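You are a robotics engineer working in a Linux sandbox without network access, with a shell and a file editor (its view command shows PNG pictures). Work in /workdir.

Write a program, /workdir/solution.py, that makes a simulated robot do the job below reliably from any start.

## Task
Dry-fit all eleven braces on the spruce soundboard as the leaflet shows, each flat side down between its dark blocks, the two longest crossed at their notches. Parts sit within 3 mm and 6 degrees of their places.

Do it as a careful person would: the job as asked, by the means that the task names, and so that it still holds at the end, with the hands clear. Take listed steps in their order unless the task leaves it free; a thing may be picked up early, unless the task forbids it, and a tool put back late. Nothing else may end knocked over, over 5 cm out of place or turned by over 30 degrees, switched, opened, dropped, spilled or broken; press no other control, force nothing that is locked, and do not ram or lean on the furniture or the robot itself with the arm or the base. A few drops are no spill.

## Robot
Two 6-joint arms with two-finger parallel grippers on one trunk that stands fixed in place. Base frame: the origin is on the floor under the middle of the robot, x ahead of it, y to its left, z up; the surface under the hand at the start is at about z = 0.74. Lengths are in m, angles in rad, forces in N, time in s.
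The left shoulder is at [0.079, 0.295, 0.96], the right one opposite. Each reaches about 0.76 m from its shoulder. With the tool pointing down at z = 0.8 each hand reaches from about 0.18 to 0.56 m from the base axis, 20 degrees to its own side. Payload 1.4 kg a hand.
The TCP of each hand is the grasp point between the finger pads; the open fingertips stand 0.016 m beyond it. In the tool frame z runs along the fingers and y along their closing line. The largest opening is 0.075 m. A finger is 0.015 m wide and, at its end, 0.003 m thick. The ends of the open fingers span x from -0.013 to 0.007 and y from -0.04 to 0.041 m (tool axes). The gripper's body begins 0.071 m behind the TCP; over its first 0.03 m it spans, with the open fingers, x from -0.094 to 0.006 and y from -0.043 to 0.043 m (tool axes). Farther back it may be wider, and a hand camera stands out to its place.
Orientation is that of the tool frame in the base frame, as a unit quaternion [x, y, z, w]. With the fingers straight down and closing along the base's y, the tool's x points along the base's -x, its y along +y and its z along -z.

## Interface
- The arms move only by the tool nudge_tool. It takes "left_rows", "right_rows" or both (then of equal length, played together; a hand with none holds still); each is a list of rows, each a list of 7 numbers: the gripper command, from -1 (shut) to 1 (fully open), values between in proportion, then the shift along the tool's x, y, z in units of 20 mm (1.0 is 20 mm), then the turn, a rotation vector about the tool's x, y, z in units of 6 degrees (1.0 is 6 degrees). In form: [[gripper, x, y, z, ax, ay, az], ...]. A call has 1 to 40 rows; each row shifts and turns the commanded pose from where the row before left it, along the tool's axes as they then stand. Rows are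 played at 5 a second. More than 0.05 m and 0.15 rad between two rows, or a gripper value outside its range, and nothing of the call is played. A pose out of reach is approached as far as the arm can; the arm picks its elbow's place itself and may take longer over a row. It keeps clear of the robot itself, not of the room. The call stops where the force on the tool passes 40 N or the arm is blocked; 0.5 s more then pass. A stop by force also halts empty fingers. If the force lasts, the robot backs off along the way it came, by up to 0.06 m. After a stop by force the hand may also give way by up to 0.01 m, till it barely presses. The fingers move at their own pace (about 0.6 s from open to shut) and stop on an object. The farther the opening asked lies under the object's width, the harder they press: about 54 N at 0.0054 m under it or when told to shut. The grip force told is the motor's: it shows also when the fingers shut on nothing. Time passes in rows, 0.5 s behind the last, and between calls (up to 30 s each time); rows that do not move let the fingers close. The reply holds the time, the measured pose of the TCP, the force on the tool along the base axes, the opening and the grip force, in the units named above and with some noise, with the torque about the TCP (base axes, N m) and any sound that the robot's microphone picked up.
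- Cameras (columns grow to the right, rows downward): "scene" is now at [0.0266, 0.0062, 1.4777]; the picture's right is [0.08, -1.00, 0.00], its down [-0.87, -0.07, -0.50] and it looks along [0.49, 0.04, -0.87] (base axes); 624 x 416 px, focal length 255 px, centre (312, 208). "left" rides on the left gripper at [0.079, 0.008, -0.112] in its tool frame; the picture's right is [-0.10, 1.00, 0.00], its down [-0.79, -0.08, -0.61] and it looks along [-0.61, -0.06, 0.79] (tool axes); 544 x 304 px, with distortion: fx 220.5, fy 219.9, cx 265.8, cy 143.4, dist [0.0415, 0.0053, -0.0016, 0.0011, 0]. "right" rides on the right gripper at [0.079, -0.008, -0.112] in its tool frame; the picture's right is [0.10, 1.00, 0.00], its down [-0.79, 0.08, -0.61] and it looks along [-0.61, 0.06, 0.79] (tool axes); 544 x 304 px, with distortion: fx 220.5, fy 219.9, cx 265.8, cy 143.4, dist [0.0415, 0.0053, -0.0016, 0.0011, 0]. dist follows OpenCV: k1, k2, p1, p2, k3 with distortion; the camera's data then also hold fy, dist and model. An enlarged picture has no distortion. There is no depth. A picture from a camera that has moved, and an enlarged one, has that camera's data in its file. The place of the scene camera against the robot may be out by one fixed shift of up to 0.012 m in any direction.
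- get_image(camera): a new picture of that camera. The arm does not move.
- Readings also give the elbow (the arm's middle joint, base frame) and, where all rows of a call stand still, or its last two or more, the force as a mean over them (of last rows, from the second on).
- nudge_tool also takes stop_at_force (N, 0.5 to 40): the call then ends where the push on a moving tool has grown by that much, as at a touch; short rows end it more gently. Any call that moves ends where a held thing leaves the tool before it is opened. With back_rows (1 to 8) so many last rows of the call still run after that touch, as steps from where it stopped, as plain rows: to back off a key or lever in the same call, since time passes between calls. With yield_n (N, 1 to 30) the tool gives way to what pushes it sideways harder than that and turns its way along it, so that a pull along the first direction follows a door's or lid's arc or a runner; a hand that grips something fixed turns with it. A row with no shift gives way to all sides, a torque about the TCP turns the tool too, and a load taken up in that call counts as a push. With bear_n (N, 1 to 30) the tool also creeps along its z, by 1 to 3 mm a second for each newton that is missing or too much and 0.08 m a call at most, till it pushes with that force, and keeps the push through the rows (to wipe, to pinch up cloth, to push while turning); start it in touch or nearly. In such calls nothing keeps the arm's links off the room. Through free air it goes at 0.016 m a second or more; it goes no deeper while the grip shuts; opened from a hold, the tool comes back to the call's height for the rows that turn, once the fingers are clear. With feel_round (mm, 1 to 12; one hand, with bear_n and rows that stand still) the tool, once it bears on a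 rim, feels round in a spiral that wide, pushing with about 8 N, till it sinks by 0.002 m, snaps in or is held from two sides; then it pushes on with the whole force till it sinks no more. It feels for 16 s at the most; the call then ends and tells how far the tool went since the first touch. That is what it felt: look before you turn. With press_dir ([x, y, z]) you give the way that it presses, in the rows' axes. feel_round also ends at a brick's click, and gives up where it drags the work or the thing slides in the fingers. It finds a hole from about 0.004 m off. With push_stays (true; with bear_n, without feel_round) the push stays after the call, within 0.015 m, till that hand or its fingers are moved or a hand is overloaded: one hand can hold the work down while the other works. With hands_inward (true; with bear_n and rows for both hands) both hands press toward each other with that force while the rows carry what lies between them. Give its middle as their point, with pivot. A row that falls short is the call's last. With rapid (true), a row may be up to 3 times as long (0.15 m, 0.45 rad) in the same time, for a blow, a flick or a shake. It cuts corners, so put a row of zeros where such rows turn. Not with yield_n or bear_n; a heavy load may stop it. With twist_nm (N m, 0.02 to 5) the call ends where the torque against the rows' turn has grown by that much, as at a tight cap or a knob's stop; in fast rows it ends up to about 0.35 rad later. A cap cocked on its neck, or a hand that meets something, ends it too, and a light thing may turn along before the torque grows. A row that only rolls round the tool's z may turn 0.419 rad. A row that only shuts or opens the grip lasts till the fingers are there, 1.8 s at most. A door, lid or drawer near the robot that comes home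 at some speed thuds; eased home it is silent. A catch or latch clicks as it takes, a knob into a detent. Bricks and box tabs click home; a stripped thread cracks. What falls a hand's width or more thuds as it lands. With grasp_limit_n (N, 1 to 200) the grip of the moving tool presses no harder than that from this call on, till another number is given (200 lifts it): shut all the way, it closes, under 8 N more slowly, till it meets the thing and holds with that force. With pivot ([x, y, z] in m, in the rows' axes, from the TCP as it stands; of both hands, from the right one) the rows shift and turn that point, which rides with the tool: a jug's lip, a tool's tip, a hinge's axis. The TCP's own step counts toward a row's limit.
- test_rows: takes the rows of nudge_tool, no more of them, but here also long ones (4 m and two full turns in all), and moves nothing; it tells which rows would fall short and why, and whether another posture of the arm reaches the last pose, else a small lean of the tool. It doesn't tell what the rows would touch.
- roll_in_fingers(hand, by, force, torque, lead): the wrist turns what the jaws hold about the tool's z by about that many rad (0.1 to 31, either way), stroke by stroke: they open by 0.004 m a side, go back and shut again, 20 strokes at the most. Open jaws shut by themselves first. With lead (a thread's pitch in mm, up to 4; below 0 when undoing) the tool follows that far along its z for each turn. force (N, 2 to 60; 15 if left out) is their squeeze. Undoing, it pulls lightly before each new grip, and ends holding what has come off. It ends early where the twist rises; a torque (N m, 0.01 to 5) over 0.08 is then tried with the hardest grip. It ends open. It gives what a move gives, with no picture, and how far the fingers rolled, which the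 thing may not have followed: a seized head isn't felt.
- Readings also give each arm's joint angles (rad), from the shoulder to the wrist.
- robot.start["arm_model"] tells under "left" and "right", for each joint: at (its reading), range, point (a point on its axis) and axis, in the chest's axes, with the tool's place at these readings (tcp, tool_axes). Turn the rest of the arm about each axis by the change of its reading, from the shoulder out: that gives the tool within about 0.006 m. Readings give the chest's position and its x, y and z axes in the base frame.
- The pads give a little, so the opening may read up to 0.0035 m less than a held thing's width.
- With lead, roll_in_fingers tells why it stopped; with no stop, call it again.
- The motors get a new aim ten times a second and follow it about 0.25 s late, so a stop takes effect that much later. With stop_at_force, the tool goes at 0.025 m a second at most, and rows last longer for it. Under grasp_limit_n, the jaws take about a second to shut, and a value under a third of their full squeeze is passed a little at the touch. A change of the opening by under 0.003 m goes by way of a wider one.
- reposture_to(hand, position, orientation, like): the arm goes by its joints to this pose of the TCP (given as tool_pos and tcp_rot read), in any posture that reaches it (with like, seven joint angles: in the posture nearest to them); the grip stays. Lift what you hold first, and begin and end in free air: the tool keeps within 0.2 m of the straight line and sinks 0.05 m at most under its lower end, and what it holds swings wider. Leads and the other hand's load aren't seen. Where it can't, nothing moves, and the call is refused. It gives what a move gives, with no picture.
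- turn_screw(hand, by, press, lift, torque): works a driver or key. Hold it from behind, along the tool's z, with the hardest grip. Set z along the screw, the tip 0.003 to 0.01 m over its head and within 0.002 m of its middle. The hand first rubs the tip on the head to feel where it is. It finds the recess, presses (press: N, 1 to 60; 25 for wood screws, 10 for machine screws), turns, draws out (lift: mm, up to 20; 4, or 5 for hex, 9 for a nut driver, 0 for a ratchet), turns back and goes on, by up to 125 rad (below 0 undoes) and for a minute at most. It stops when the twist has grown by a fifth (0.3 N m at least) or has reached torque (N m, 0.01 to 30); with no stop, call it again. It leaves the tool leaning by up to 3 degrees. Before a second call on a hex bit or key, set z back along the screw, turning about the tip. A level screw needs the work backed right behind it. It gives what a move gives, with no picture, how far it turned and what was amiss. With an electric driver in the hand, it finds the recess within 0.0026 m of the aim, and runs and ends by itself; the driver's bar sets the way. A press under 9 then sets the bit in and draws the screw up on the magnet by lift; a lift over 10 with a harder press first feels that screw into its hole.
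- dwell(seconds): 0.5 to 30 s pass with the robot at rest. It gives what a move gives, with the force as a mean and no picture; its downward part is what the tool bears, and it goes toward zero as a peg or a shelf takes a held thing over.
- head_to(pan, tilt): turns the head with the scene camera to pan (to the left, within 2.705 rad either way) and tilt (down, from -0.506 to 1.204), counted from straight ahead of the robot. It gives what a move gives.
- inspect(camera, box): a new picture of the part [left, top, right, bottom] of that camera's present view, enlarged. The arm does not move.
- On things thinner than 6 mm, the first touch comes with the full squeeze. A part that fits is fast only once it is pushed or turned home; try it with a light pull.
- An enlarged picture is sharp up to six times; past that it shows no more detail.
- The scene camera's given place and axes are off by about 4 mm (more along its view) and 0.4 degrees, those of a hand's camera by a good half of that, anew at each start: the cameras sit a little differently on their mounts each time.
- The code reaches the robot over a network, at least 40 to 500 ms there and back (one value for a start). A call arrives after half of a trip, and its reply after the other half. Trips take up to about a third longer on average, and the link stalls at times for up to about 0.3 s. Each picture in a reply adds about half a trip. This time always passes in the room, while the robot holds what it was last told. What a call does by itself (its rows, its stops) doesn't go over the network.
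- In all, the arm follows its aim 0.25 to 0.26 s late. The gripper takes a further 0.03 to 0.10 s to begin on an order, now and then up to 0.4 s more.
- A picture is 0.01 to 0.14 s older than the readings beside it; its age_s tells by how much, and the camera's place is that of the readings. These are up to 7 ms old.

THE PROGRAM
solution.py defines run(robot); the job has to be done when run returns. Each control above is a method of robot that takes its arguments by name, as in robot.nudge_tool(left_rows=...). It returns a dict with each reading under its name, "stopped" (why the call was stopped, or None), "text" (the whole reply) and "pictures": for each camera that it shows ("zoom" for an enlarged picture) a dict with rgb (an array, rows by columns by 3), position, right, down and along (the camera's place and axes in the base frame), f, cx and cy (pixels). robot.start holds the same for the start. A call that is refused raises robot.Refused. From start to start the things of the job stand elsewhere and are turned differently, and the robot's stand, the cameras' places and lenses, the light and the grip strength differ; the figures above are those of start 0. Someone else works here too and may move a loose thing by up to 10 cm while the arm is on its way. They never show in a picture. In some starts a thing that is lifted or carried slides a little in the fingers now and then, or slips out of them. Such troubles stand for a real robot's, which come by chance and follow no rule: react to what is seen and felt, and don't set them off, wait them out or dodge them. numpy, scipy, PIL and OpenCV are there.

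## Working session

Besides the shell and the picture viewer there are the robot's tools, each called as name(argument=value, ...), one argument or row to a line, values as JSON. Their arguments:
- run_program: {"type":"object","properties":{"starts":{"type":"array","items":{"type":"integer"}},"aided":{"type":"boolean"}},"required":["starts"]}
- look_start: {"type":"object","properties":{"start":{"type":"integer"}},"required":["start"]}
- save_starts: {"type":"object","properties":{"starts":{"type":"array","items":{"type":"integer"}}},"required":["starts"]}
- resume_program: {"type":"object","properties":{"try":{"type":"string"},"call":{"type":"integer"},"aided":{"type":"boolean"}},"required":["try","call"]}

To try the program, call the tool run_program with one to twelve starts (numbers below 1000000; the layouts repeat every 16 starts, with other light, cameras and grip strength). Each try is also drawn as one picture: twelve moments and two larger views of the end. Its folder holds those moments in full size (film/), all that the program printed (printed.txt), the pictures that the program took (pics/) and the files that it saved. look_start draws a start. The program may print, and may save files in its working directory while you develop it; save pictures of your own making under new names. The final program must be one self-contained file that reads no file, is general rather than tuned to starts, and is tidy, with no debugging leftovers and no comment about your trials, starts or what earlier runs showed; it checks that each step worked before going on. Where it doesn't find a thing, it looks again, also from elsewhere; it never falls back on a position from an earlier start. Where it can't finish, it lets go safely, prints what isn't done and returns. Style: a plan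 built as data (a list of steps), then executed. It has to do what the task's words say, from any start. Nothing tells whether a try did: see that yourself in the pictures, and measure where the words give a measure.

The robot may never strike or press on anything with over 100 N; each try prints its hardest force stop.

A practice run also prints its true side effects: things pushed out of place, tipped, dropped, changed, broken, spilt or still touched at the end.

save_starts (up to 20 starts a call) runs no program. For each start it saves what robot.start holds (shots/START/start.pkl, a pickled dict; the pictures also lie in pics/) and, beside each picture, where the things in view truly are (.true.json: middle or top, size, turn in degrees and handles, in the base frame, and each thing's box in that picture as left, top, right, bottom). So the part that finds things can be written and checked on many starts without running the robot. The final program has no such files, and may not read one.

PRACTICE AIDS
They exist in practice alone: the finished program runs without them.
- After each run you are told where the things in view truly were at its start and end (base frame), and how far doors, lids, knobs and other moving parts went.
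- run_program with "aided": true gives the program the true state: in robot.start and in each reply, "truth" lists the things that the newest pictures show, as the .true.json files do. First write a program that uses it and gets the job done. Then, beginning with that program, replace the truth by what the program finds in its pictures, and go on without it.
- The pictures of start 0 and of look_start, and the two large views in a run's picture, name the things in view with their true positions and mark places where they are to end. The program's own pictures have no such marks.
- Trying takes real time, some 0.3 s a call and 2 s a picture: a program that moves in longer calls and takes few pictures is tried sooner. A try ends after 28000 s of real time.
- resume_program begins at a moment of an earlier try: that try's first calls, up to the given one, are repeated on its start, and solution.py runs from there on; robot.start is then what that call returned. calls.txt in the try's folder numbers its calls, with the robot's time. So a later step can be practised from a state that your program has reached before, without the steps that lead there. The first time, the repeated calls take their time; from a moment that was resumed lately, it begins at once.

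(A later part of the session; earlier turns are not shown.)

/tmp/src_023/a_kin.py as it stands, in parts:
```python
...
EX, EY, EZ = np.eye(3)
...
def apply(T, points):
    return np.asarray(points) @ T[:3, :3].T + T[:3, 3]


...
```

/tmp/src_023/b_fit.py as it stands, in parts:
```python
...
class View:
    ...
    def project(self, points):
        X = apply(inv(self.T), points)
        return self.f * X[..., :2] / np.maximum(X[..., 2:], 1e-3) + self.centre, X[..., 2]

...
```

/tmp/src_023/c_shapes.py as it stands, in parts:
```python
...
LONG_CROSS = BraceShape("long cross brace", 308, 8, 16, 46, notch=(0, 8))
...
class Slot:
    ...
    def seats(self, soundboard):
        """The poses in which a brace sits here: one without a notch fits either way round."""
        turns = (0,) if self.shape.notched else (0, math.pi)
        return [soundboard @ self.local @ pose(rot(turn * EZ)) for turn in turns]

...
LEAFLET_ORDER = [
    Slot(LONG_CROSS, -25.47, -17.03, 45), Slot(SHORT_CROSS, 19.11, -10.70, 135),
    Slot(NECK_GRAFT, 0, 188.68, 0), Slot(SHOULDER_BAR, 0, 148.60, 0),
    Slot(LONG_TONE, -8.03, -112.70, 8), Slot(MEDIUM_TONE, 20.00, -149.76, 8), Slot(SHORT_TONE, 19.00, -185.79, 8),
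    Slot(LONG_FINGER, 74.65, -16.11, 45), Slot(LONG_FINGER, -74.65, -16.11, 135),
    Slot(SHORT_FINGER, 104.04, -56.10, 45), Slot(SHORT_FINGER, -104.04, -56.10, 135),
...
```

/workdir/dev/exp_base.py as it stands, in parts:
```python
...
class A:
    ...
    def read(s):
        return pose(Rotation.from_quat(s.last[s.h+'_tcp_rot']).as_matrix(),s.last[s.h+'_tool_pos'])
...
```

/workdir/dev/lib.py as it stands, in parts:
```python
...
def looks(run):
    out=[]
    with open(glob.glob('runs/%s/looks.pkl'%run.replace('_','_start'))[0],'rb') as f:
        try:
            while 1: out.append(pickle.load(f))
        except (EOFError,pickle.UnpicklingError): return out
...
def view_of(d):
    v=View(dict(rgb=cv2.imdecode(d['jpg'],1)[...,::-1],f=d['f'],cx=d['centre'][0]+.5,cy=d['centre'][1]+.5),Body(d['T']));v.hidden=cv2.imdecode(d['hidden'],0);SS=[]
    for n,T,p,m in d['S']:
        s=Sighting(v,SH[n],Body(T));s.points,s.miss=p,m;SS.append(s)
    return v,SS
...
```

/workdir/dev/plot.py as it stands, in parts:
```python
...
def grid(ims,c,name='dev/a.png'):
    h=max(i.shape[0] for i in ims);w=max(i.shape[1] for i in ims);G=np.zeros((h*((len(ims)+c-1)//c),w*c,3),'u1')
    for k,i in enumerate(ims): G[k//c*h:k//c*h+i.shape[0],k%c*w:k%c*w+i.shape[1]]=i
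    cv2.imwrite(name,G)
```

```bash
cd /workdir && cat dev/sh.sh dev/lg.sh; sh dev/sh.sh 023_44 NOTDOWN 30 12 | cut -c1-220 | head -150
```

```text
# sh dev/sh.sh run pattern before after
sh dev/lg.sh $1 0 9999 220 | grep -v -e ' home ' | grep -B$3 -A$4 -e "$2" | sed -E 's/^([0-9]+) [0-9]+ /\1 /; s/drift \[[^]]*\]//'
# sh dev/lg.sh run_start from to
f=runs/$(echo $1 | sed s/_/_start/)/log.txt; awk -v a=${2:-0} -v b=${3:-99999} '($1>=a && $1<=b) || $1!~/^[0-9]+$/' $f | tr -s ' ' | sed 's/\[ /[/g; s/ \]/]/g' | cut -c1-${4:-240}
 246 533 creep [0 -5 5] ends [-0.4 1.4 -4.7 6.1 5.5]
 247 537 creep [0 0 5] ends [-1.4 0.8 -1.6 6.2 4.9]
 248 541 creep [0 5 4] ends [-0.5 1. 1.4 7.2 4.3]
 249 544 creep [0 5 4] ends [-0.8 2.2 2.9 6.2 4.8]
 250 547 creep [0 5 4] ends [-0.3 2.4 2.9 6.1 4.7]
 251 550 creep [0 5 4] ends [0.4 2.4 3.7 6. 4.9]
 252 553 creep [0 0 4] ends [-0.6 0.5 1. 6. 5.1]
 257 556 inhand 90%285,93%393,86%560 53/58 126/131 128/136 0.68 slid [0.5 -0.2 0.1 -5.7 5.6] ends [-0.2 0.6 1.2 0.4 10.9] TRUE d[3 2 1] t2(2)
 257 556 SLID [0.4 -0.1 -0.1 -0. -2.2 0.1]
 258 562 creep [0 -4 6] ends [-0.7 -0.5 -1.1 4.6 7.9]
 259 565 creep [0 -4 6] ends [-0.9 -1. -1.6 5.2 7.8]
 260 568 creep [0 -4 6] ends [-0.9 -1.1 -1.8 5.8 7.7]
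 261 570 creep [0 -4 6] ends [-1. -1.2 -1.7 5.7 7.3]
 262 574 creep [0 0 6] ends [-0.4 -1.4 -1.2 6.4 6.5]
 263 578 creep [0 4 5] ends [-1.2 -1.7 4.4 7.1 6.1]
 264 581 creep [0 4 5] ends [-0.3 -2.2 4.5 7.3 6.3]
 265 584 creep [0 4 6] ends [0.9 -1.4 5.6 7.1 6.1]
 266 586 creep [0 4 6] ends [-1.2 -0.2 6.3 6.5 6.1]
 267 590 creep [0 0 5] ends [0.3 0.7 1.5 6.1 6.3]
 268 595 creep [0 -5 5] ends [-0.7 2.3 -3.4 6.3 6.3]
 269 598 creep [0 -5 5] ends [-1.1 2.3 -3.5 6.6 5.3]
 270 600 creep [0 -5 5] ends [-1.3 1.7 -4.2 6.7 5.8]
 271 603 creep [0 -5 5] ends [-0.9 1. -4.1 6.7 5.2]
 272 608 creep [0 0 5] ends [-0.9 -0.7 -1.1 7.1 3.7]
 273 611 creep [0 5 4] ends [-1. 0.9 0.9 6.8 3.4]
 274 614 creep [0 5 4] ends [-1.6 2.4 2.6 5.9 3.]
 275 617 creep [0 5 3] ends [-1.5 3. 3.9 5.6 2.8]
 276 620 creep [0 5 3] ends [-0.2 2.1 3.9 6.1 2.4]
 277 624 creep [0 0 3] ends [-1.2 1.7 1.6 4.6 2.1]
 282 627 inhand 88%301,95%372,88%546 48/54 114/124 147/159 0.67 slid [0.1 0.2 -0.3 -0.5 0.9] ends [-0.6 1.1 0.7 3.8 2.9] TRUE d[3 3 1] t1(0)
 282 627 NOTDOWN
 289 635 inhand 93%396,95%253,90%657 57/60 114/134 191/198 0.78 slid [-0.2 -0.1 0.1 0. -0.2] ends [-1. -0.7 -2.2 76.2 75.6] TRUE d[3 3 1] t1(1)
 295 643 inhand 90%331,95%418,89%602 58/60 124/134 132/133 0.76 slid [0.3 0.2 0.1 0. 0.] ends [1.4 8.4 7.9 22.1 23.7] TRUE d[2 3 1] t1(1)
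 296 649 creep [0 6 5] ends [0.8 3.7 4.6 5.9 5.3]
 297 652 creep [0 6 5] ends [-0.3 5.1 5.1 5.8 4.9]
 298 657 creep [0 -4 4] ends [-0.8 0.8 0.4 3.6 2.7]
 299 660 creep [0 0 2] ends [-1.4 2. 0.9 3.2 2.2]
 304 663 inhand 91%299,95%379,88%559 42/48 116/124 149/152 0.75 slid [-0.2 0.3 -0.4 2. -2.] ends [-2.2 2.4 0.5 5.3 0.4] TRUE d[3 3 1] t1(1)
 305 667 creep [0 -4 1] ends [-2.2 1.4 0.4 4.6 1.2]
 306 670 creep [0 -4 2] ends [-1.2 -0.1 -0.4 4.9 1.3]
 307 673 creep [0 -4 2] ends [-1.4 -0.2 -0.7 4.1 1.7]
 308 676 creep [0 -4 2] ends [-1.3 0.1 -1. 4.1 1.4]
 309 679 creep [0 0 2] ends [-1.1 0. 0. 4.7 0.1]
 310 683 creep [0 4 1] ends [-2.2 -1. 2.4 5.6 0.1]
 311 686 creep [0 4 1] ends [-2.4 -0.6 3.4 5.3 0.2]
 312 689 creep [0 4 1] ends [-1. -0.4 3.8 5.2 0.6]
 313 692 creep [0 4 1] ends [0.1 0.1 4.4 4.9 0.7]
 314 696 creep [0 0 1] ends [-1.6 1.4 0.7 4.1 1.]
 315 700 creep [0 -5 1] ends [-0.8 3.1 -1.5 3.1 1.7]
 316 703 creep [0 -5 1] ends [-0.4 3.1 -2.4 2.9 1.4]
 317 706 creep [0 -5 1] ends [-0.3 2.5 -3. 2.2 2.]
 318 708 creep [0 -5 1] ends [-0.1 2.2 -3.5 2.7 2.2]
 319 713 creep [0 0 1] ends [0.5 -0.9 -0.5 3.3 0.7]
 320 716 creep [0 5 1] ends [-0.6 0.8 0.5 3.5 0.5]
 321 719 creep [0 5 1] ends [-0.5 2.6 2. 2.8 0.7]
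 322 722 creep [0 5 1] ends [-0.4 1.8 2. 3.5 0.6]
 323 725 creep [0 5 1] ends [-0.3 2.7 2.8 2.9 0.6]
 324 729 creep [0 0 1] ends [-1.5 1.5 0.6 2.6 1.1]
 329 732 inhand 89%278,93%383,87%538 52/53 114/124 152/154 0.74 slid [-0. 0.2 -0.2 0.9 -0.6] ends [-0.8 1.3 0.6 3.8 0.6] TRUE d[3 2 1] t1(1)
 329 732 NOTDOWN
 338 742 inhand w,95%399,97%242,88%661 57/59 113/133 197/198 0.79 slid [-0.2 -0.1 0.1 -0.5 0.6] ends [-1.9 0.6 -0.7 72. 70.3] TRUE d[3 2 1] t0(0)
 346 752 inhand w,89%347,95%418,88%608 58/59 127/134 132/134 0.78 slid [0.3 -0.2 0.4 0.2 -0.] ends [0.9 6.3 7.4 24.9 24.7] TRUE d[-1 1 13] t1(0)
 347 757 creep [0 6 5] ends [-0.8 4.9 4.8 10.6 9.9]
 348 761 creep [0 6 9] ends [-1.5 5.2 4.3 10.7 10.]
 349 766 creep [0 -4 9] ends [-0.7 1.8 1.1 3.3 3.5]
 350 770 creep [0 0 2] ends [-2.1 2.5 0.8 2.9 1.7]
 355 774 inhand 89%278,93%386,86%531 43/52 116/125 143/145 0.72 slid [-0.1 0.2 -0. 0.6 -1.] ends [-0.5 1.4 0.5 3.4 0.7] TRUE d[3 3 1] t1(1)
 356 777 creep [0 -4 1] ends [0.2 0.8 0.6 3.2 1.1]
 357 780 creep [0 -4 1] ends [2.3 -0.9 0.2 3.2 1.2]
 358 783 creep [0 -4 1] ends [0.9 -0.5 -0. 2.7 1.6]
 359 786 creep [0 -4 1] ends [1.1 -1.2 -0.7 3. 1.5]
 360 789 creep [0 0 1] ends [0.1 0.4 0.3 2.8 1.2]
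 361 793 creep [0 4 1] ends [0.5 -1.1 2.7 3.6 1.]
 362 796 creep [0 4 1] ends [0.9 -0.5 3.8 2.6 1.1]
 363 799 creep [0 4 1] ends [1.1 0.3 4.8 2.2 1.1]
 364 802 creep [0 4 1] ends [1.2 0.2 5. 2.7 0.7]
 365 806 creep [0 0 0] ends [1.6 -0.5 0.5 2.6 1.7]
 366 810 creep [0 -5 1] ends [-0.3 3.2 -1.1 1.4 2.5]
 367 813 creep [0 -5 1] ends [2.9 1.2 -2.1 1.8 2.2]
 368 816 creep [0 -5 1] ends [-0.8 3.4 -2.5 1.8 2.]
 369 819 creep [0 -5 1] ends [0.5 2.2 -3.3 2.6 2.4]
 370 823 creep [0 0 1] ends [1.1 -0.2 0.4 2.6 1.2]
 371 826 creep [0 5 1] ends [0.5 1.7 1.2 2.6 0.8]
 372 829 creep [0 5 1] ends [0.6 1.4 2.2 2.6 1.1]
 373 832 creep [0 5 1] ends [0.6 2.5 3. 2.7 0.7]
 374 835 creep [0 5 0] ends [0.3 3.1 3.6 2.4 0.6]
 375 839 creep [0 0 0] ends [0.7 0.6 1.1 2.6 1.3]
 380 842 inhand 90%270,94%398,87%537 47/49 112/123 144/150 0.74 slid [-0.1 -0. -0.4 1.6 -1.1] ends [-1.1 1.7 0.5 4.2 0.3] TRUE d[3 3 0] t1(1)
 380 842 NOTDOWN
 382 847 SETBACK the short cross brace does not go down between its blocks
 397 866 survey ........... board [0. 0. 0.2]
 397 866 == PUT [335. 30. 740.]
 404 888 inhand 96%216,98%98,89%661 58/59 171/179 215/218 0.82 slid [-0.7 -0.5 1. -0.2 -0.4] ends [0.5 -2.6 -0.3 94.2 91.9] TRUE d[4 3 0] t1(1)
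 406 898 creep [0 0 3] ends [-1.7 0.7 0.6 6.4 5.1]
 407 901 creep [0 0 0] ends [1.2 -2.6 -2.1 -0.4 1.4]
 422 919 survey ........... board [0. 0. -0.]
 422 919 == PICK long cross brace R+9/14 q3 roll0 c0.3 [485.6 -69.9 766.8]
 429 947 examine 97%798,95%355,98%589 277/324 287/317 175/204 0.78 SEAT [-1.7 -6.8 -4.1 9.3 4.3] roll 1 cam [-0.1 -0.3 -0.2] TRUE d[3 3 1] t89(90)
 435 963 close: off [-0.1 0. 2.] gap 15.0 of 16.0 F 24.7
 437 968 == PUT [440. -563. 744.]
 444 980 inhand 97%129,0%0,95%878 95/96 236/238 133/139 0.82 slid [0.2 0.9 0.6 -0.3 0.2] ends [-1.5 -86.1 -81.3 1.4 -0.2] TRUE d[1 2 1] t89(90)
```

```bash
cd /workdir && sh dev/lg.sh 023_44 130 246 200 | grep -v ' home ' | sed -E 's/drift \[[^]]*\]//' | tail -60; ls runs/023_start44/pics | sed -n 1,400p | grep png | tr '\n' ' ' | cut -c1-2500
```

```text
 133 291 inhand 98%479,91%21,97%441 64/70 179/180 246/264 0.80 slid [-0.2 0.3 -0.4 0.5 0.5] ends [4.3 -3.8 1.2 82.7 89.] TRUE d[3 3 1] t1(1)
 135 301 creep [0 0 3] ends [-1.2 0.3 0.8 5. 3.5]
 136 304 creep [0 0 0] ends [1.2 0.6 1. -0.2 0.7]
 151 322 survey ........... board [-0. 0. 0.]
 151 322 == PICK long cross brace R+0/14 q0 roll0 c0.2 [333.8 0.4 740.]
 159 344 examine 98%300,97%351,98%170 336/338 326/334 222/229 0.87 moved [-0.2 0.5 0.5 1.6 1.] roll -0 cam [-0.2 -0.7 0.5] TRUE d[2 3 1] t0(0)
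 163 359 close: off [0.2 0.5 -0.8] gap 7.1 of 8.0 F 27.2
 165 364 == INSERT
 171 372 inhand 99%507,99%431,93%745 57/62 232/248 305/314 0.82 slid [-0.5 0. -0.3 -0.1 -0.1] ends [0.7 0.9 5.8 72.1 76.6] TRUE d[3 2 0] t1(1)
 177 380 inhand 99%483,98%487,95%419 58/62 187/204 242/258 0.78 slid [-0.1 -0.4 0.3 -0.1 0.2] ends [-2. 0.4 -0.1 20.4 18.9] TRUE d[3 2 1] t1(0)
 178 385 creep [0 0 0] ends [-0.2 -0.6 -1.7 1.4 2.6]
 179 388 creep [0 0 1] ends [-1.3 -1. -1.4 0.5 0.1]
 184 391 inhand 99%459,98%430,93%434 47/61 191/207 247/273 0.78 slid [-0.1 0.3 0.2 -0.4 0.2] ends [-1. 0.3 0.1 -0. -0.1] TRUE d[3 3 0] t0(0)
 197 418 examine 99%484,95%513,98%789 298/326 212/234 250/296 0.75 SEAT [-0.9 0.2 0.1 0. 0.] roll 0 cam [-0.3 0.4 -0.4] TRUE d[3 3 0] t0(0)
 205 418 survey X.......... board [0. -0. 0.]
 205 418 == PICK short cross brace R+9/14 q0 roll0 c0.1 [533. -356.3 750.]
 213 443 examine 99%240,0%0,98%311 283/286 286/292 216/218 0.84 moved [0.5 0. -0.2 0.2 0.7] roll 1 cam [-0.3 0.2 0.1] TRUE d[1 2 0] t0(1)
 217 457 close: off [-0.8 -0.8 -1.1] gap 7.1 of 8.0 F 28.4
 219 463 == INSERT
 225 473 inhand 99%428,99%297,87%655 54/59 129/136 200/200 0.80 slid [0.8 -0. -0.1 0.9 1.2] ends [0.6 -0. 1.6 72.4 76.1] TRUE d[3 2 1] t1(1)
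 231 481 inhand 93%342,98%413,87%599 56/58 128/133 137/138 0.76 slid [0.1 0. 0.2 0.2 0.2] ends [0.8 7.4 7.2 25.8 26.6] TRUE d[3 3 1] t0(0)
 232 486 creep [0 6 5] ends [-1.5 6. 5. 8.5 8.2]
 233 489 creep [0 6 7] ends [-0.4 5.3 5. 7.9 8.2]
 234 494 creep [0 -4 7] ends [-1. -1.8 -1.4 7.8 7.8]
 235 497 creep [0 -4 7] ends [-0.8 -1.6 -1.8 7.6 8.1]
 236 500 creep [0 -4 7] ends [-0.7 -1.8 -1.9 7.9 7.7]
 237 503 creep [0 -4 7] ends [-1.1 -1.8 -2.2 7.7 8.]
 238 506 creep [0 0 7] ends [0.4 0.5 0.4 5.9 6.3]
 239 510 creep [0 4 5] ends [0.5 -1.4 3.4 6.6 5.3]
 240 513 creep [0 4 5] ends [0.5 -1.5 4.2 6.2 5.2]
 241 516 creep [0 4 5] ends [0.6 -0.4 5.7 6.3 5.5]
 242 520 creep [0 0 5] ends [0. -0.1 1.7 6.1 5.8]
 243 524 creep [0 -5 5] ends [-0.2 1.2 -3.4 5.9 6.1]
 244 527 creep [0 -5 5] ends [-0.4 1.6 -3.8 5.3 6.2]
 245 530 creep [0 -5 5] ends [-0.7 1.3 -4. 5.8 6.1]
 246 533 creep [0 -5 5] ends [-0.4 1.4 -4.7 6.1 5.5]
000_left.png 000_right.png 000_scene.png 002_scene.png 011_zoom.png 012_zoom.png 013_zoom.png 014_zoom.png 015_zoom.png 016_zoom.png 017_zoom.png 018_zoom.png 021_zoom.png 024_zoom.png 028_zoom.png 032_zoom.png 037_zoom.png 041_zoom.png 043_zoom.png 047_zoom.png 051_zoom.png 055_zoom.png 059_zoom.png 063_zoom.png 067_zoom.png 073_zoom.png 074_zoom.png 075_zoom.png 076_zoom.png 077_zoom.png 078_zoom.png 080_zoom.png 081_zoom.png 085_zoom.png 089_zoom.png 093_zoom.png 096_zoom.png 1000_zoom.png 1001_zoom.png 1002_zoom.png 1003_zoom.png 1004_zoom.png 1005_zoom.png 1008_zoom.png 100_zoom.png 1011_zoom.png 1020_zoom.png 1022_zoom.png 1023_zoom.png 1024_zoom.png 1035_zoom.png 1036_zoom.png 1037_zoom.png 1038_zoom.png 1039_zoom.png 1040_zoom.png 1041_zoom.png 1042_zoom.png 1043_zoom.png 1045_zoom.png 1047_zoom.png 104_zoom.png 1050_zoom.png 1061_zoom.png 1063_zoom.png 1064_zoom.png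 1065_zoom.png 1076_zoom.png 1077_zoom.png 1078_zoom.png 1079_zoom.png 107_zoom.png 1080_zoom.png 1081_zoom.png 1082_zoom.png 1083_zoom.png 1084_zoom.png 1086_zoom.png 1089_zoom.png 1098_zoom.png 1100_zoom.png 1101_zoom.png 1102_zoom.png 1114_zoom.png 1115_zoom.png 1116_zoom.png 1117_zoom.png 1118_zoom.png 1119_zoom.png 111_zoom.png 1120_zoom.png 1121_zoom.png 1126_zoom.png 1127_zoom.png 1128_zoom.png 1129_zoom.png 1130_zoom.png 1131_zoom.png 1132_zoom.png 1133_zoom.png 1134_zoom.png 1136_zoom.png 1139_zoom.png 1149_zoom.png 1151_zoom.png 1152_zoom.png 1153_zoom.png 115_zoom.png 1164_zoom.png 1165_zoom.png 1166_zoom.png 1167_zoom.png 1168_zoom.png 1169_zoom.png 1170_zoom.png 1171_zoom.png 1172_zoom.png 1175_zoom.png 1178_zoom.png 1188_zoom.png 118_zoom.png 1190_zoom.png 1191_zoom.png 1192_zoom.png 1203_zoom.png 1204_zoom.png 1205_zoom.png 1206_zoom.png 1207_zoom.png 1208_zoom.png 1209_zoom.png 1210_zoom.png 1211_zoom.png 1213_zoom.png 1216_zoom.png 1226_zoom.png 1228_zoom.png 1229_zoom.png 122_zoom.png 1230_zoom.png 1242_zoom.png 1243_zoom.png 1244_zoom.png 1245_zoom.png 1246_zoom.png 1247_zoom.png 1248_zoom.png 1249_zoom.png 1250_zoom.png 1252_zoom.png 1255_zoom.png 125_zoom.png 1265_zoom.png 1267_zoom.png 1268_zoom.png 1269_zoom.png 1280_zoom.png 1281_zoom.png 1282_zoom.png 1283_zoom.png 1284_zoom.png 1285_zoom.png 1286_zoom.png 1287_zoom.png 1288_zoom.png 1291_zoom.png 1295_zoom.png 1303_zoom.png 1305_zoom.png 1306_zoom.png 1307_zoom.png 130_zoom.png 1318_zoom.png 1319_zoom.png 131_zoom.png 1320_zoom.png 1321_zoom.png 1322_zoom.png 1323_zoom.png 1324_zoom.png 1325_zoom.png 1326_zoom.
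```

```bash
cd /workdir && cat dev/hooks.py; cat dev/v3.py; ls runs/023_start44/pics | grep png | grep -E '^(3[2-9][0-9]|4[0-4][0-9])_' | tr '\n' ' '
```

```text
# ======== dev hooks
import pickle, time, traceback
np.set_printoptions(precision=1, suppress=True, linewidth=200, sign=' ')
DEV = dict(n=0, fit=None, ws=None, truth=[], calls=0, t=0, al=[])
_fit = fit
def fit(S, r):
    DEV['fit'] = S
    return _fit(S, r)
_call = Link.call
def _call2(s, k, **kw):
    DEV['calls'] += 1
    r = _call(s, k, **kw)
    if r.get('truth'): DEV['truth'] = r['truth'] + [t for t in DEV['truth'] if DEV['calls'] - DEV.get('tc', 0) < 2 and not any(u['name'] == t['name'] and np.allclose(u['centre'], t['centre'], atol=.005) for u in r['truth'])]; DEV['tc'] = DEV['calls']
    DEV['t'] = r.get('time', DEV['t'])
    if k == 'inspect' and DEV.get('last') == kw and DEV.get('lk') == 'dwell': DEV['al'].append('w')
    if k != 'dwell': DEV['last'] = kw
    DEV['lk'] = k
    if k in ('nudge_tool', 'reposture_to'):
        odd = [l for l in r['text'].splitlines() if not l.startswith(('time', 'left_', 'right_', 'chest', 'head')) and 'joints allow' not in l and (r['stopped'] or 'stops so far' not in l)]
        key = ''.join(c for c in ' '.join(odd) if not c.isdigit())
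        if DEV.setdefault(key, 0) < 3 and odd or r['stopped']: log('TEXT', k, ' | '.join(odd)[:300])
        DEV[key] += 1
    return r
Link.call = _call2
def log(*a):
    with open('log.txt', 'a') as f: print('%4d %4.0f' % (DEV['calls'], DEV['t']), *a, file=f)
def ends(shape, T, seat): return (apply(inv(seat) @ T, shape.ends) - shape.ends).ravel()[[0, 1, 4, 2, 5]] * 1e3
def nearest_seat(shape, T):
    return min((s for sl in LEAFLET_ORDER if sl.shape is shape for s in sl.seats(DEV['ws'].bench.soundboard)), key=lambda s: np.linalg.norm(offset(s, T)))
def keep(tag, S=None, extra=()):
    S = S or DEV['fit']; views = list(dict.fromkeys(s.view for s in S)); out = []
    for v in views + list(extra):
        out.append(dict(jpg=cv2.imencode('.jpg', v.rgb.astype('u1')[..., ::-1], [1, 94, cv2.IMWRITE_JPEG_SAMPLING_FACTOR, cv2.IMWRITE_JPEG_SAMPLING_FACTOR_444])[1], f=v.f, centre=v.centre, T=v.T, hidden=cv2.imencode('.png', v.hidden)[1], prior=v.camera.prior, info=v.camera.information,
                        S=[(getattr(s.shape, 'name', 'blocks'), s.body.T, s.points.astype('f4'), s.miss.astype('f4')) for s in S if s.view is v]))
    b = DEV['ws'].bench
    with open('looks.pkl', 'ab') as f: pickle.dump(dict(call=DEV['calls'], tag=tag, views=out, board=b.soundboard, braces=[r.T for r in b.braces], truth=DEV['truth'], arms={h: (a.T, a.hold, a.model.mount, a.sense('finger_gap')) for h, a in DEV['ws'].arms.items()},
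        models={h: (a.model.numbers, a.model.covariance, a.model.told_mount) for h, a in DEV['ws'].arms.items()} if tag == 'survey' else None, scene_error=b.scene_error, spruce={h: [np.median(c, 0)] for h, c in DEV['ws'].spruce.items() if c}), f)
    return ' '.join('%d/%d' % (s.hits().sum(), len(s.miss)) for s in S)
def hook(cls, name, before=None, after=None):
    f = getattr(cls, name)
    def g(*a, **k):
        c = before(*a) if before else None
        try: DEV['ret'] = None; DEV['ret'] = r = f(*a, **k); return r
        except Setback as e:
            if not hasattr(e, 'told'): e.told = 1; log('SETBACK', e)
            raise
        finally:
            if after:
                try: after(c, *a)
                except Exception as e: log('hook failed', name, repr(e))
    setattr(cls, name, g)
def dpick(p):
    G = inv(p.hold); return '%s%+.0f/%.0f q%d roll%.0f c%.1f' % (p.arm.hand[0].upper(), apply(G, PAD_POINT)[0] * 1e3, math.asin(-G[0, 2] * np.sign(G[0, 0])) / DEG, gripped_quarter(p.hold), np.linalg.norm(offset(G, p.grip)[3:]) / DEG, p.cost)
def where(arm):
    if arm.load is None or DEV.get('seat') is None: return ''
    return 'ends %s' % ends(arm.load.shape, arm.T @ arm.hold, DEV['seat'])
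hook(Workshop, '__init__', lambda w, r: DEV.update(ws=w))
hook(Workshop, 'pick_up', lambda w, b, p: (DEV.update(seat=None), log('== PICK', b.shape.name, dpick(p), b.T[:3, 3] * 1e3)))
hook(Workshop, 'hand_over', lambda w, g, T, p: (DEV.update(seat=T), log('== HANDOVER', dpick(p), T[:3, 3] * 1e3)))
hook(Workshop, 'insert', lambda w, a, T: (DEV.update(seat=T), log('== INSERT')))
hook(Workshop, 'lower', None, lambda c, *a: DEV['ret'] is not None and not DEV['ret'] and log('NOTDOWN'))
hook(Workshop, 'put_down', lambda w, a, T: (DEV.update(seat=T), log('== PUT', T[:3, 3] * 1e3)))
hook(Workshop, 'nudge', lambda w, b, a, s, e: log('== NUDGE', b.shape.name, apply(inv(b.T), apply(s, FINGERTIP)) * 1e3, (e - s)[:2, 3] * 1e3, 'at', b.T[:2, 3] * 1e3, 'yaw %.0f' % (yaw_of(b.T) / DEG), 'tilt %.0f' % (math.acos(-s[2, 2]) / DEG)))
hook(Workshop, 'search', lambda w, b: log('== SEARCH', b.shape.name))
hook(Workshop, 'calibrate', None, lambda c, w, a: log('calib', a.hand, len(a.model.samples), np.std([offset(a.model.camera(q, l)[0], s) for q, l, s, _ in a.model.samples], 0) * 1e3))
hook(Workshop, 'close_on', lambda w, b, p, g: offset(g, p.arm.T), lambda c, w, b, p, g: log('  close: off', c[:3] * 1e3, 'gap %.1f of %.1f' % (p.arm.sense('finger_gap') * 1e3, p.width * 1e3), 'F', p.arm.sense('grasp_force')))
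hook(Inspector, 'align', None, lambda c, i, v, r: DEV['al'].append('%.0f%%%d' % (100 * DEV['fit'][0].share(), len(DEV['fit'][0].miss))))
def al():
    s = ','.join(DEV['al']); DEV['al'] = []; return s
def tru(shape, T):
    c = [t for t in DEV['truth'] if t['name'] == shape.name]
    if not c: return ''
    t = min(c, key=lambda t: np.linalg.norm(t['centre'] - T[:3, 3])); z = apply(T, shape.corners)[:, 2] * 1e3
    return 'TRUE d%s t%d(%.0f)' % (np.round((apply(T, shape.middle) - t['centre']) * 1e3).astype(int), t['tilt'], math.acos(min(T[2, 2], 1)) / DEG)
def _ex(c, i, b, views):
    S = [s for s in DEV['fit'] if s.shape is b.shape]; T = S[0].body.T; e = ends(b.shape, T, nearest_seat(b.shape, T))
    log('  examine', al(), keep('examine'), '%.2f' % likeness(S[1:]), 'SEAT %s' % e if np.abs(e).max() < 30 else 'moved %s' % ends(b.shape, T, c), 'roll %.0f' % (offset(c, T)[3] / DEG), 'cam', (S[-1].view.T - views[-1].camera.prior)[:3, 3] * 1e3, tru(b.shape, T))
hook(Inspector, 'locate', lambda i, b, v: b.T, _ex)
hook(Inspector, 'view_across', None, lambda *a: DEV.update(across=DEV['ret']))
def _lh(c, i, a):
    S = [s for s in DEV['fit'] if s.shape is a.load.shape]
    log('  inhand' if DEV['ret'] else 'UNSURE', al(), keep('inhand', extra=[] if DEV['across'].aligned else [DEV['across']]), S and '%.2f' % likeness(S[1:] or S), 'slid', ends(a.load.shape, a.hold, c), where(a), tru(a.load.shape, a.T @ a.hold))
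    if np.abs(ends(a.load.shape, a.hold, c)).max() > 3.5: log('SLID', offset(c, a.hold) * [1e3, 1e3, 1e3, 57, 57, 57])
hook(Inspector, 'look_in_hand', lambda w, a: a.hold, _lh)
def _cr(c, a, goal, *r):
    if a.load is not None and DEV.get('seat') is not None: log('  creep', np.round(offset(DEV['seat'], goal @ a.hold)[:3] * 1e3).astype(int), where(a))
    if a.load is None and a.opening == 0: log('  tip', (apply(a.T, FINGERTIP) - apply(goal, FINGERTIP)) * 1e3)
hook(Arm, 'creep', None, _cr)
hook(Arm, 'home_in', lambda a, g, *r: (DEV['calls'], a.T), lambda c, a, g, *r: log('  home', DEV['calls'] - c[0], (c[1] - g)[:3, 3] * 1e3, (a.T - g)[:3, 3] * 1e3))
hook(Bench, 'find_braces', lambda b, v, s: DEV.update(over=v), lambda c, b, v, s: v.f < 1000 and log('  sought', keep('search', [Sighting(v, BLOCKS, Body(b.soundboard))]), [r.shape.name for r in b.missing()]))
def _sv(c, w):
    b = w.bench; keep('survey', [Sighting(DEV['over'], BLOCKS, Body(b.soundboard))])
    log('survey', ''.join('X' if b.seated_in(s) else '.' for s in LEAFLET_ORDER), 'board', offset(c, b.soundboard)[[0, 1, 5]] * 1e3 if c is not None else b.soundboard[:2, 3] * 1e3, *(['MISSING', [r.shape.name for r in b.missing()]] if b.missing() else []))
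    if c is not None and np.abs(offset(c, b.soundboard)[:2]).max() > .001: log('BOARD MOVED')
hook(Workshop, 'survey', lambda w: w.bench.soundboard, _sv)
_run = run
def run(robot):
    t0 = time.time()
    try: _run(robot)
    except Exception: log(traceback.format_exc()); print(traceback.format_exc()[-600:])
    print('end', DEV['t'], 'real %.0f cpu %.0f' % (time.time() - t0, time.process_time()))
exec(open('dev/lib.py').read())
# python3 dev/v3.py run:call ... : crops round the brace in each view
ims=[]
for a in sys.argv[1:]:
    r,c=a.split(':');L=looks(r);l=min(L,key=lambda l:abs(l['call']-int(c)))
    row=[]
    for d in l['views']:
        v,SS=view_of(d)
        if SS: row.append(crop(SS,m=40,size=(420,260)))
    ims+=row+[np.zeros((10,10,3),'u1')]*(3-len(row))
grid(ims,3)
321_zoom.png 323_zoom.png 324_zoom.png 328_zoom.png 330_zoom.png 331_zoom.png 334_zoom.png 336_zoom.png 337_zoom.png 344_zoom.png 346_zoom.png 347_zoom.png 371_zoom.png 373_zoom.png 374_zoom.png 378_zoom.png 380_zoom.png 382_zoom.png 383_zoom.png 386_zoom.png 388_zoom.png 390_zoom.png 391_zoom.png 398_zoom.png 400_zoom.png 401_zoom.png 424_zoom.png 426_zoom.png 427_zoom.png 439_zoom.png 440_zoom.png 441_zoom.png 442_zoom.png 443_zoom.png 444_zoom.png 445_zoom.png 446_zoom.png 449_zoom.png 
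```

```bash
cd /workdir && python3 dev/v3.py 023_44:257 023_44:282 023_44:380 023_44:429; sh dev/lg.sh 023_44 380 520 200 | grep -v ' home '| head -40
```

```text
 380 842 inhand 90%270,94%398,87%537 47/49 112/123 144/150 0.74 slid [-0.1 -0. -0.4 1.6 -1.1] ends [-1.1 1.7 0.5 4.2 0.3] TRUE d[3 3 0] t1(1)
 380 842 NOTDOWN
 382 847 SETBACK the short cross brace does not go down between its blocks
 397 866 survey ........... board [0. 0. 0.2]
 397 866 == PUT [335. 30. 740.]
 404 888 inhand 96%216,98%98,89%661 58/59 171/179 215/218 0.82 slid [-0.7 -0.5 1. -0.2 -0.4] ends [0.5 -2.6 -0.3 94.2 91.9] TRUE d[4 3 0] t1(1)
 406 898 creep [0 0 3] ends [-1.7 0.7 0.6 6.4 5.1]
 407 901 creep [0 0 0] ends [1.2 -2.6 -2.1 -0.4 1.4]
 422 919 survey ........... board [0. 0. -0.]
 422 919 == PICK long cross brace R+9/14 q3 roll0 c0.3 [485.6 -69.9 766.8]
 429 947 examine 97%798,95%355,98%589 277/324 287/317 175/204 0.78 SEAT [-1.7 -6.8 -4.1 9.3 4.3] roll 1 cam [-0.1 -0.3 -0.2] TRUE d[3 3 1] t89(90)
 435 963 close: off [-0.1 0. 2.] gap 15.0 of 16.0 F 24.7
 437 968 == PUT [440. -563. 744.]
 444 980 inhand 97%129,0%0,95%878 95/96 236/238 133/139 0.82 slid [0.2 0.9 0.6 -0.3 0.2] ends [-1.5 -86.1 -81.3 1.4 -0.2] TRUE d[1 2 1] t89(90)
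 446 990 creep [0 -3 0] ends [0.3 -4.8 -5.9 -0.5 -1.2]
 447 993 creep [0 0 0] ends [-1.8 -0.7 0.3 0.8 1.2]
 461 1008 survey ........... board [-0. 0. -0.1]
 461 1008 == PICK long cross brace R+9/0 q3 roll0 c0.4 [438.6 -561.8 744.]
 468 1043 examine 0%0,0%0,92%98 262/264 322/322 215/215 0.93 moved [-0.2 -0.9 -1.2 -0.2 -0.2] roll -1 cam [0. 0.3 -0.3] TRUE d[1 2 1] t90(91)
 473 1058 close: off [-0.4 -0.7 -1.7] gap 15.0 of 16.0 F 24.8
 475 1064 == PUT [442.1 -562.7 744.]
 482 1070 inhand 97%413,0%0,94%885 65/65 154/161 132/138 0.77 slid [0.5 1.4 0.3 -0.5 0.4] ends [-4.2 -86.7 -82.4 -1.1 -4.7] TRUE d[1 2 1] t89(90)
 484 1080 creep [0 -3 0] ends [0.1 -5.2 -5.5 -0.7 -0.4]
 485 1083 creep [0 0 0] ends [-0.2 -0.2 -0.3 0.2 -0.1]
 499 1099 survey ........... board [0. 0. 0.]
 499 1099 == PICK long cross brace R+9/0 q3 roll0 c0.2 [442.3 -560.7 744.]
 506 1133 examine 0%0,0%0,95%371 274/275 324/326 213/213 0.93 moved [-0.3 -1. -1. -0.6 -0.8] roll -2 cam [-0.2 -0.1 -0.4] TRUE d[1 1 1] t90(92)
 511 1149 close: off [-0.6 -0. -0.4] gap 15.1 of 16.0 F 24.9
 513 1154 == PUT [442.1 -562.7 744.]
 520 1159 inhand 97%410,0%0,93%891 64/64 153/163 116/139 0.73 slid [1.2 1.1 0.5 -0.7 0.4] ends [4.1 -98. -101.6 -1.8 -1.9] TRUE d[1 2 1] t90(92)
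```

View /workdir/dev/a.png

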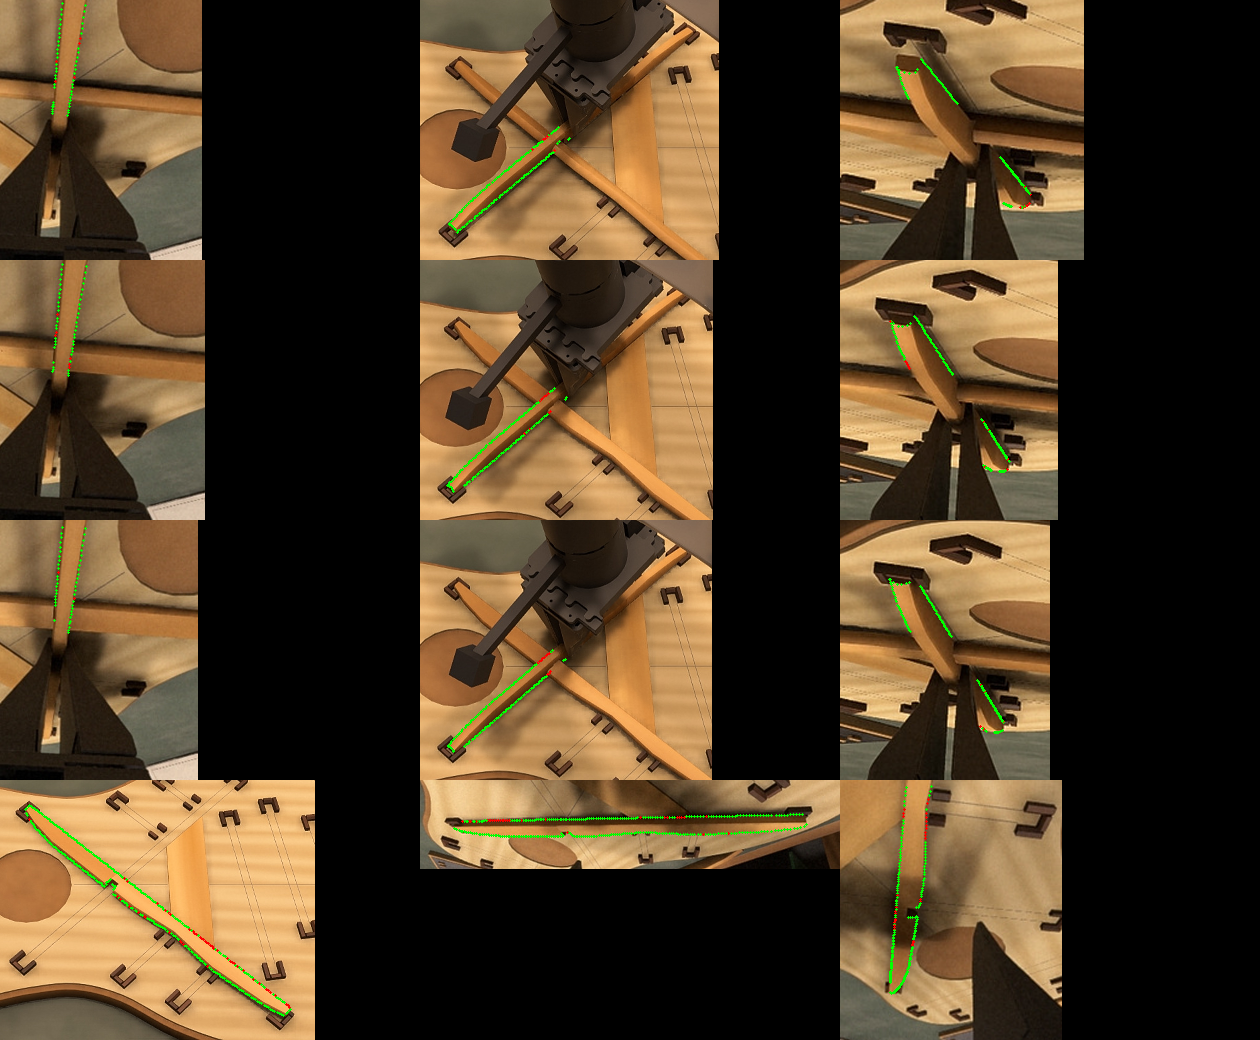

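```bash
cd /workdir && cat dev/lib.py; cat > /tmp/c1.py <<'E'
exec(open('dev/lib.py').read())
L=looks('023_44');ims=[]
for c in (231,257,282):
    l=min(L,key=lambda l:abs(l['call']-c))
    seat=LEAFLET_ORDER[0].seats(l['board'])[0]
    for d in l['views']:
        v,SS=view_of(d)
        P=apply(seat,LONG_CROSS.notch*EX+np.array([0,0,.008]))
        u=v.project(P[None])
        u=(u[0] if isinstance(u,tuple) else u)[0]
        im=v.rgb.astype('u1')
        k=5
        x0,y0=int(u[0])-45,int(u[1])-35
        x0=max(x0,0);y0=max(y0,0)
        cr=cv2.resize(im[y0:y0+70,x0:x0+90],None,fx=k,fy=k,interpolation=cv2.INTER_CUBIC)
        E=apply(seat,LONG_CROSS.edges.reshape(-1,3));q=v.project(E);q=q[0] if isinstance(q,tuple) else q
        for p in q:
            cv2.circle(cr,(int((p[0]-x0+.5)*k),int((p[1]-y0+.5)*k)),1,(0,255,0),-1)
        ims.append(cr)
grid(ims,3)
E
python3 /tmp/c1.py
```

```text
import pickle,sys,glob,time
sys.path.insert(0,'dev');from plot import *
for _f in sorted(glob.glob('src/*.py')): exec(compile(open(_f).read(),_f,'exec'))
np.set_printoptions(precision=2,suppress=True,linewidth=170,sign=' ')
def camT(p): return pose(orthonormal(np.array([p['right'],p['down'],p['along']]).T),p['position'])
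def sv(s): return pickle.load(open('runs/%s_start%d/sv.pkl'%('008' if s<8 else '009',s),'rb'))
def draw(SS,k=1):
    im=cv2.resize(SS[0].view.rgb.astype('u1'),None,fx=k,fy=k,interpolation=cv2.INTER_CUBIC)
    for S in SS:
      px=S.view.project(apply(S.body.T,S.points))[0]
      for p,m in zip(px,S.miss): cv2.circle(im,tuple(np.round((p+.5)*k-.5).astype(int).tolist()),1,(0,255,0) if abs(m)<1 else (255,0,0),-1)
    return im[...,::-1]
import json,os
for _f in('dev/a.png','dev/b.png'):
    if os.path.exists(_f): os.remove(_f)
def truth(s):
    th={}
    for t in sv(s)['truth']+[t for c in['scene','left','right'] for t in json.load(open(f'shots/{s}/pics/000_{c}.true.json'))['things']]:
        if not any(u['name']==t['name'] and np.linalg.norm(np.subtract(u['centre'],t['centre']))<.01 for u in th.values()): th[len(th)]=t
    return list(th.values())
def crop(S,k=3,m=25,size=None):
    S=S if isinstance(S,list) else [S];v=S[0].view
    px=v.project(apply(S[0].body.T,S[0].shape.edges[:,0]))[0];lo=np.clip(px.min(0)-m,0,np.array(v.rgb.shape[1::-1])-30).astype(int);hi=np.maximum(px.max(0)+m,lo+30).astype(int)
    im=v.rgb[lo[1]:hi[1],lo[0]:hi[0]].astype('u1')
    if size: k=min(size[0]/im.shape[1],size[1]/im.shape[0],4)
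    im=cv2.resize(im,None,fx=k,fy=k,interpolation=cv2.INTER_CUBIC)
    for s in S:
      for p,e in zip(v.project(apply(s.body.T,s.points))[0],s.miss): cv2.circle(im,tuple(np.round((p-lo+.5)*k-.5).astype(int).tolist()),1,(0,255,0) if abs(e)<1 else (255,0,0),-1)
    return im[...,::-1].copy()
def bench_of(s):
    b=Bench();b.scene_error,b.soundboard,b.trays,Ts,h,b.clear=pickle.load(open('/tmp/bench%d.pkl'%s,'rb'));b.ground=Relief(h)
    for r,T in zip(b.braces,Ts): r.T=T
    return b
class FakeRobot:
    def __init__(s,k): s.start=pickle.load(open('shots/%d/start.pkl'%k,'rb'))
def arms_of(s):
    r=Link(FakeRobot(s));return {h:Arm(r,h) for h in HANDS}
def looks(run):
    out=[]
    with open(glob.glob('runs/%s/looks.pkl'%run.replace('_','_start'))[0],'rb') as f:
        try:
            while 1: out.append(pickle.load(f))
        except (EOFError,pickle.UnpicklingError): return out
SH={s.shape.name:s.shape for s in LEAFLET_ORDER};SH['blocks']=BLOCKS
def view_of(d):
    v=View(dict(rgb=cv2.imdecode(d['jpg'],1)[...,::-1],f=d['f'],cx=d['centre'][0]+.5,cy=d['centre'][1]+.5),Body(d['T']));v.hidden=cv2.imdecode(d['hidden'],0);SS=[]
    for n,T,p,m in d['S']:
        s=Sighting(v,SH[n],Body(T));s.points,s.miss=p,m;SS.append(s)
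    return v,SS
def show(d,k=1):
    v,SS=view_of(d);im=draw(SS,k).copy();c,_=cv2.findContours(cv2.resize(v.hidden,im.shape[1::-1],interpolation=0),cv2.RETR_LIST,cv2.CHAIN_APPROX_NONE);cv2.drawContours(im,c,-1,(255,255,0),1);return im
def state_at(run,call):
    L=[x for x in looks(run) if x['tag']=='survey'];l=min(L,key=lambda l:abs(l['call']-call));s=int(run.split('_')[1])%16
    v,_=view_of(l['views'][0]);b=Bench();b.soundboard=l['board']
    for r,T in zip(b.braces,l['braces']): r.T=T
    b.update(v);arms=arms_of(s)
    for h,a in arms.items(): m=l['models'][h];a.model=ArmModel(h,m[2]);a.model.adopt(m[0]);a.model.covariance=m[1]
    return b,arms,l
```

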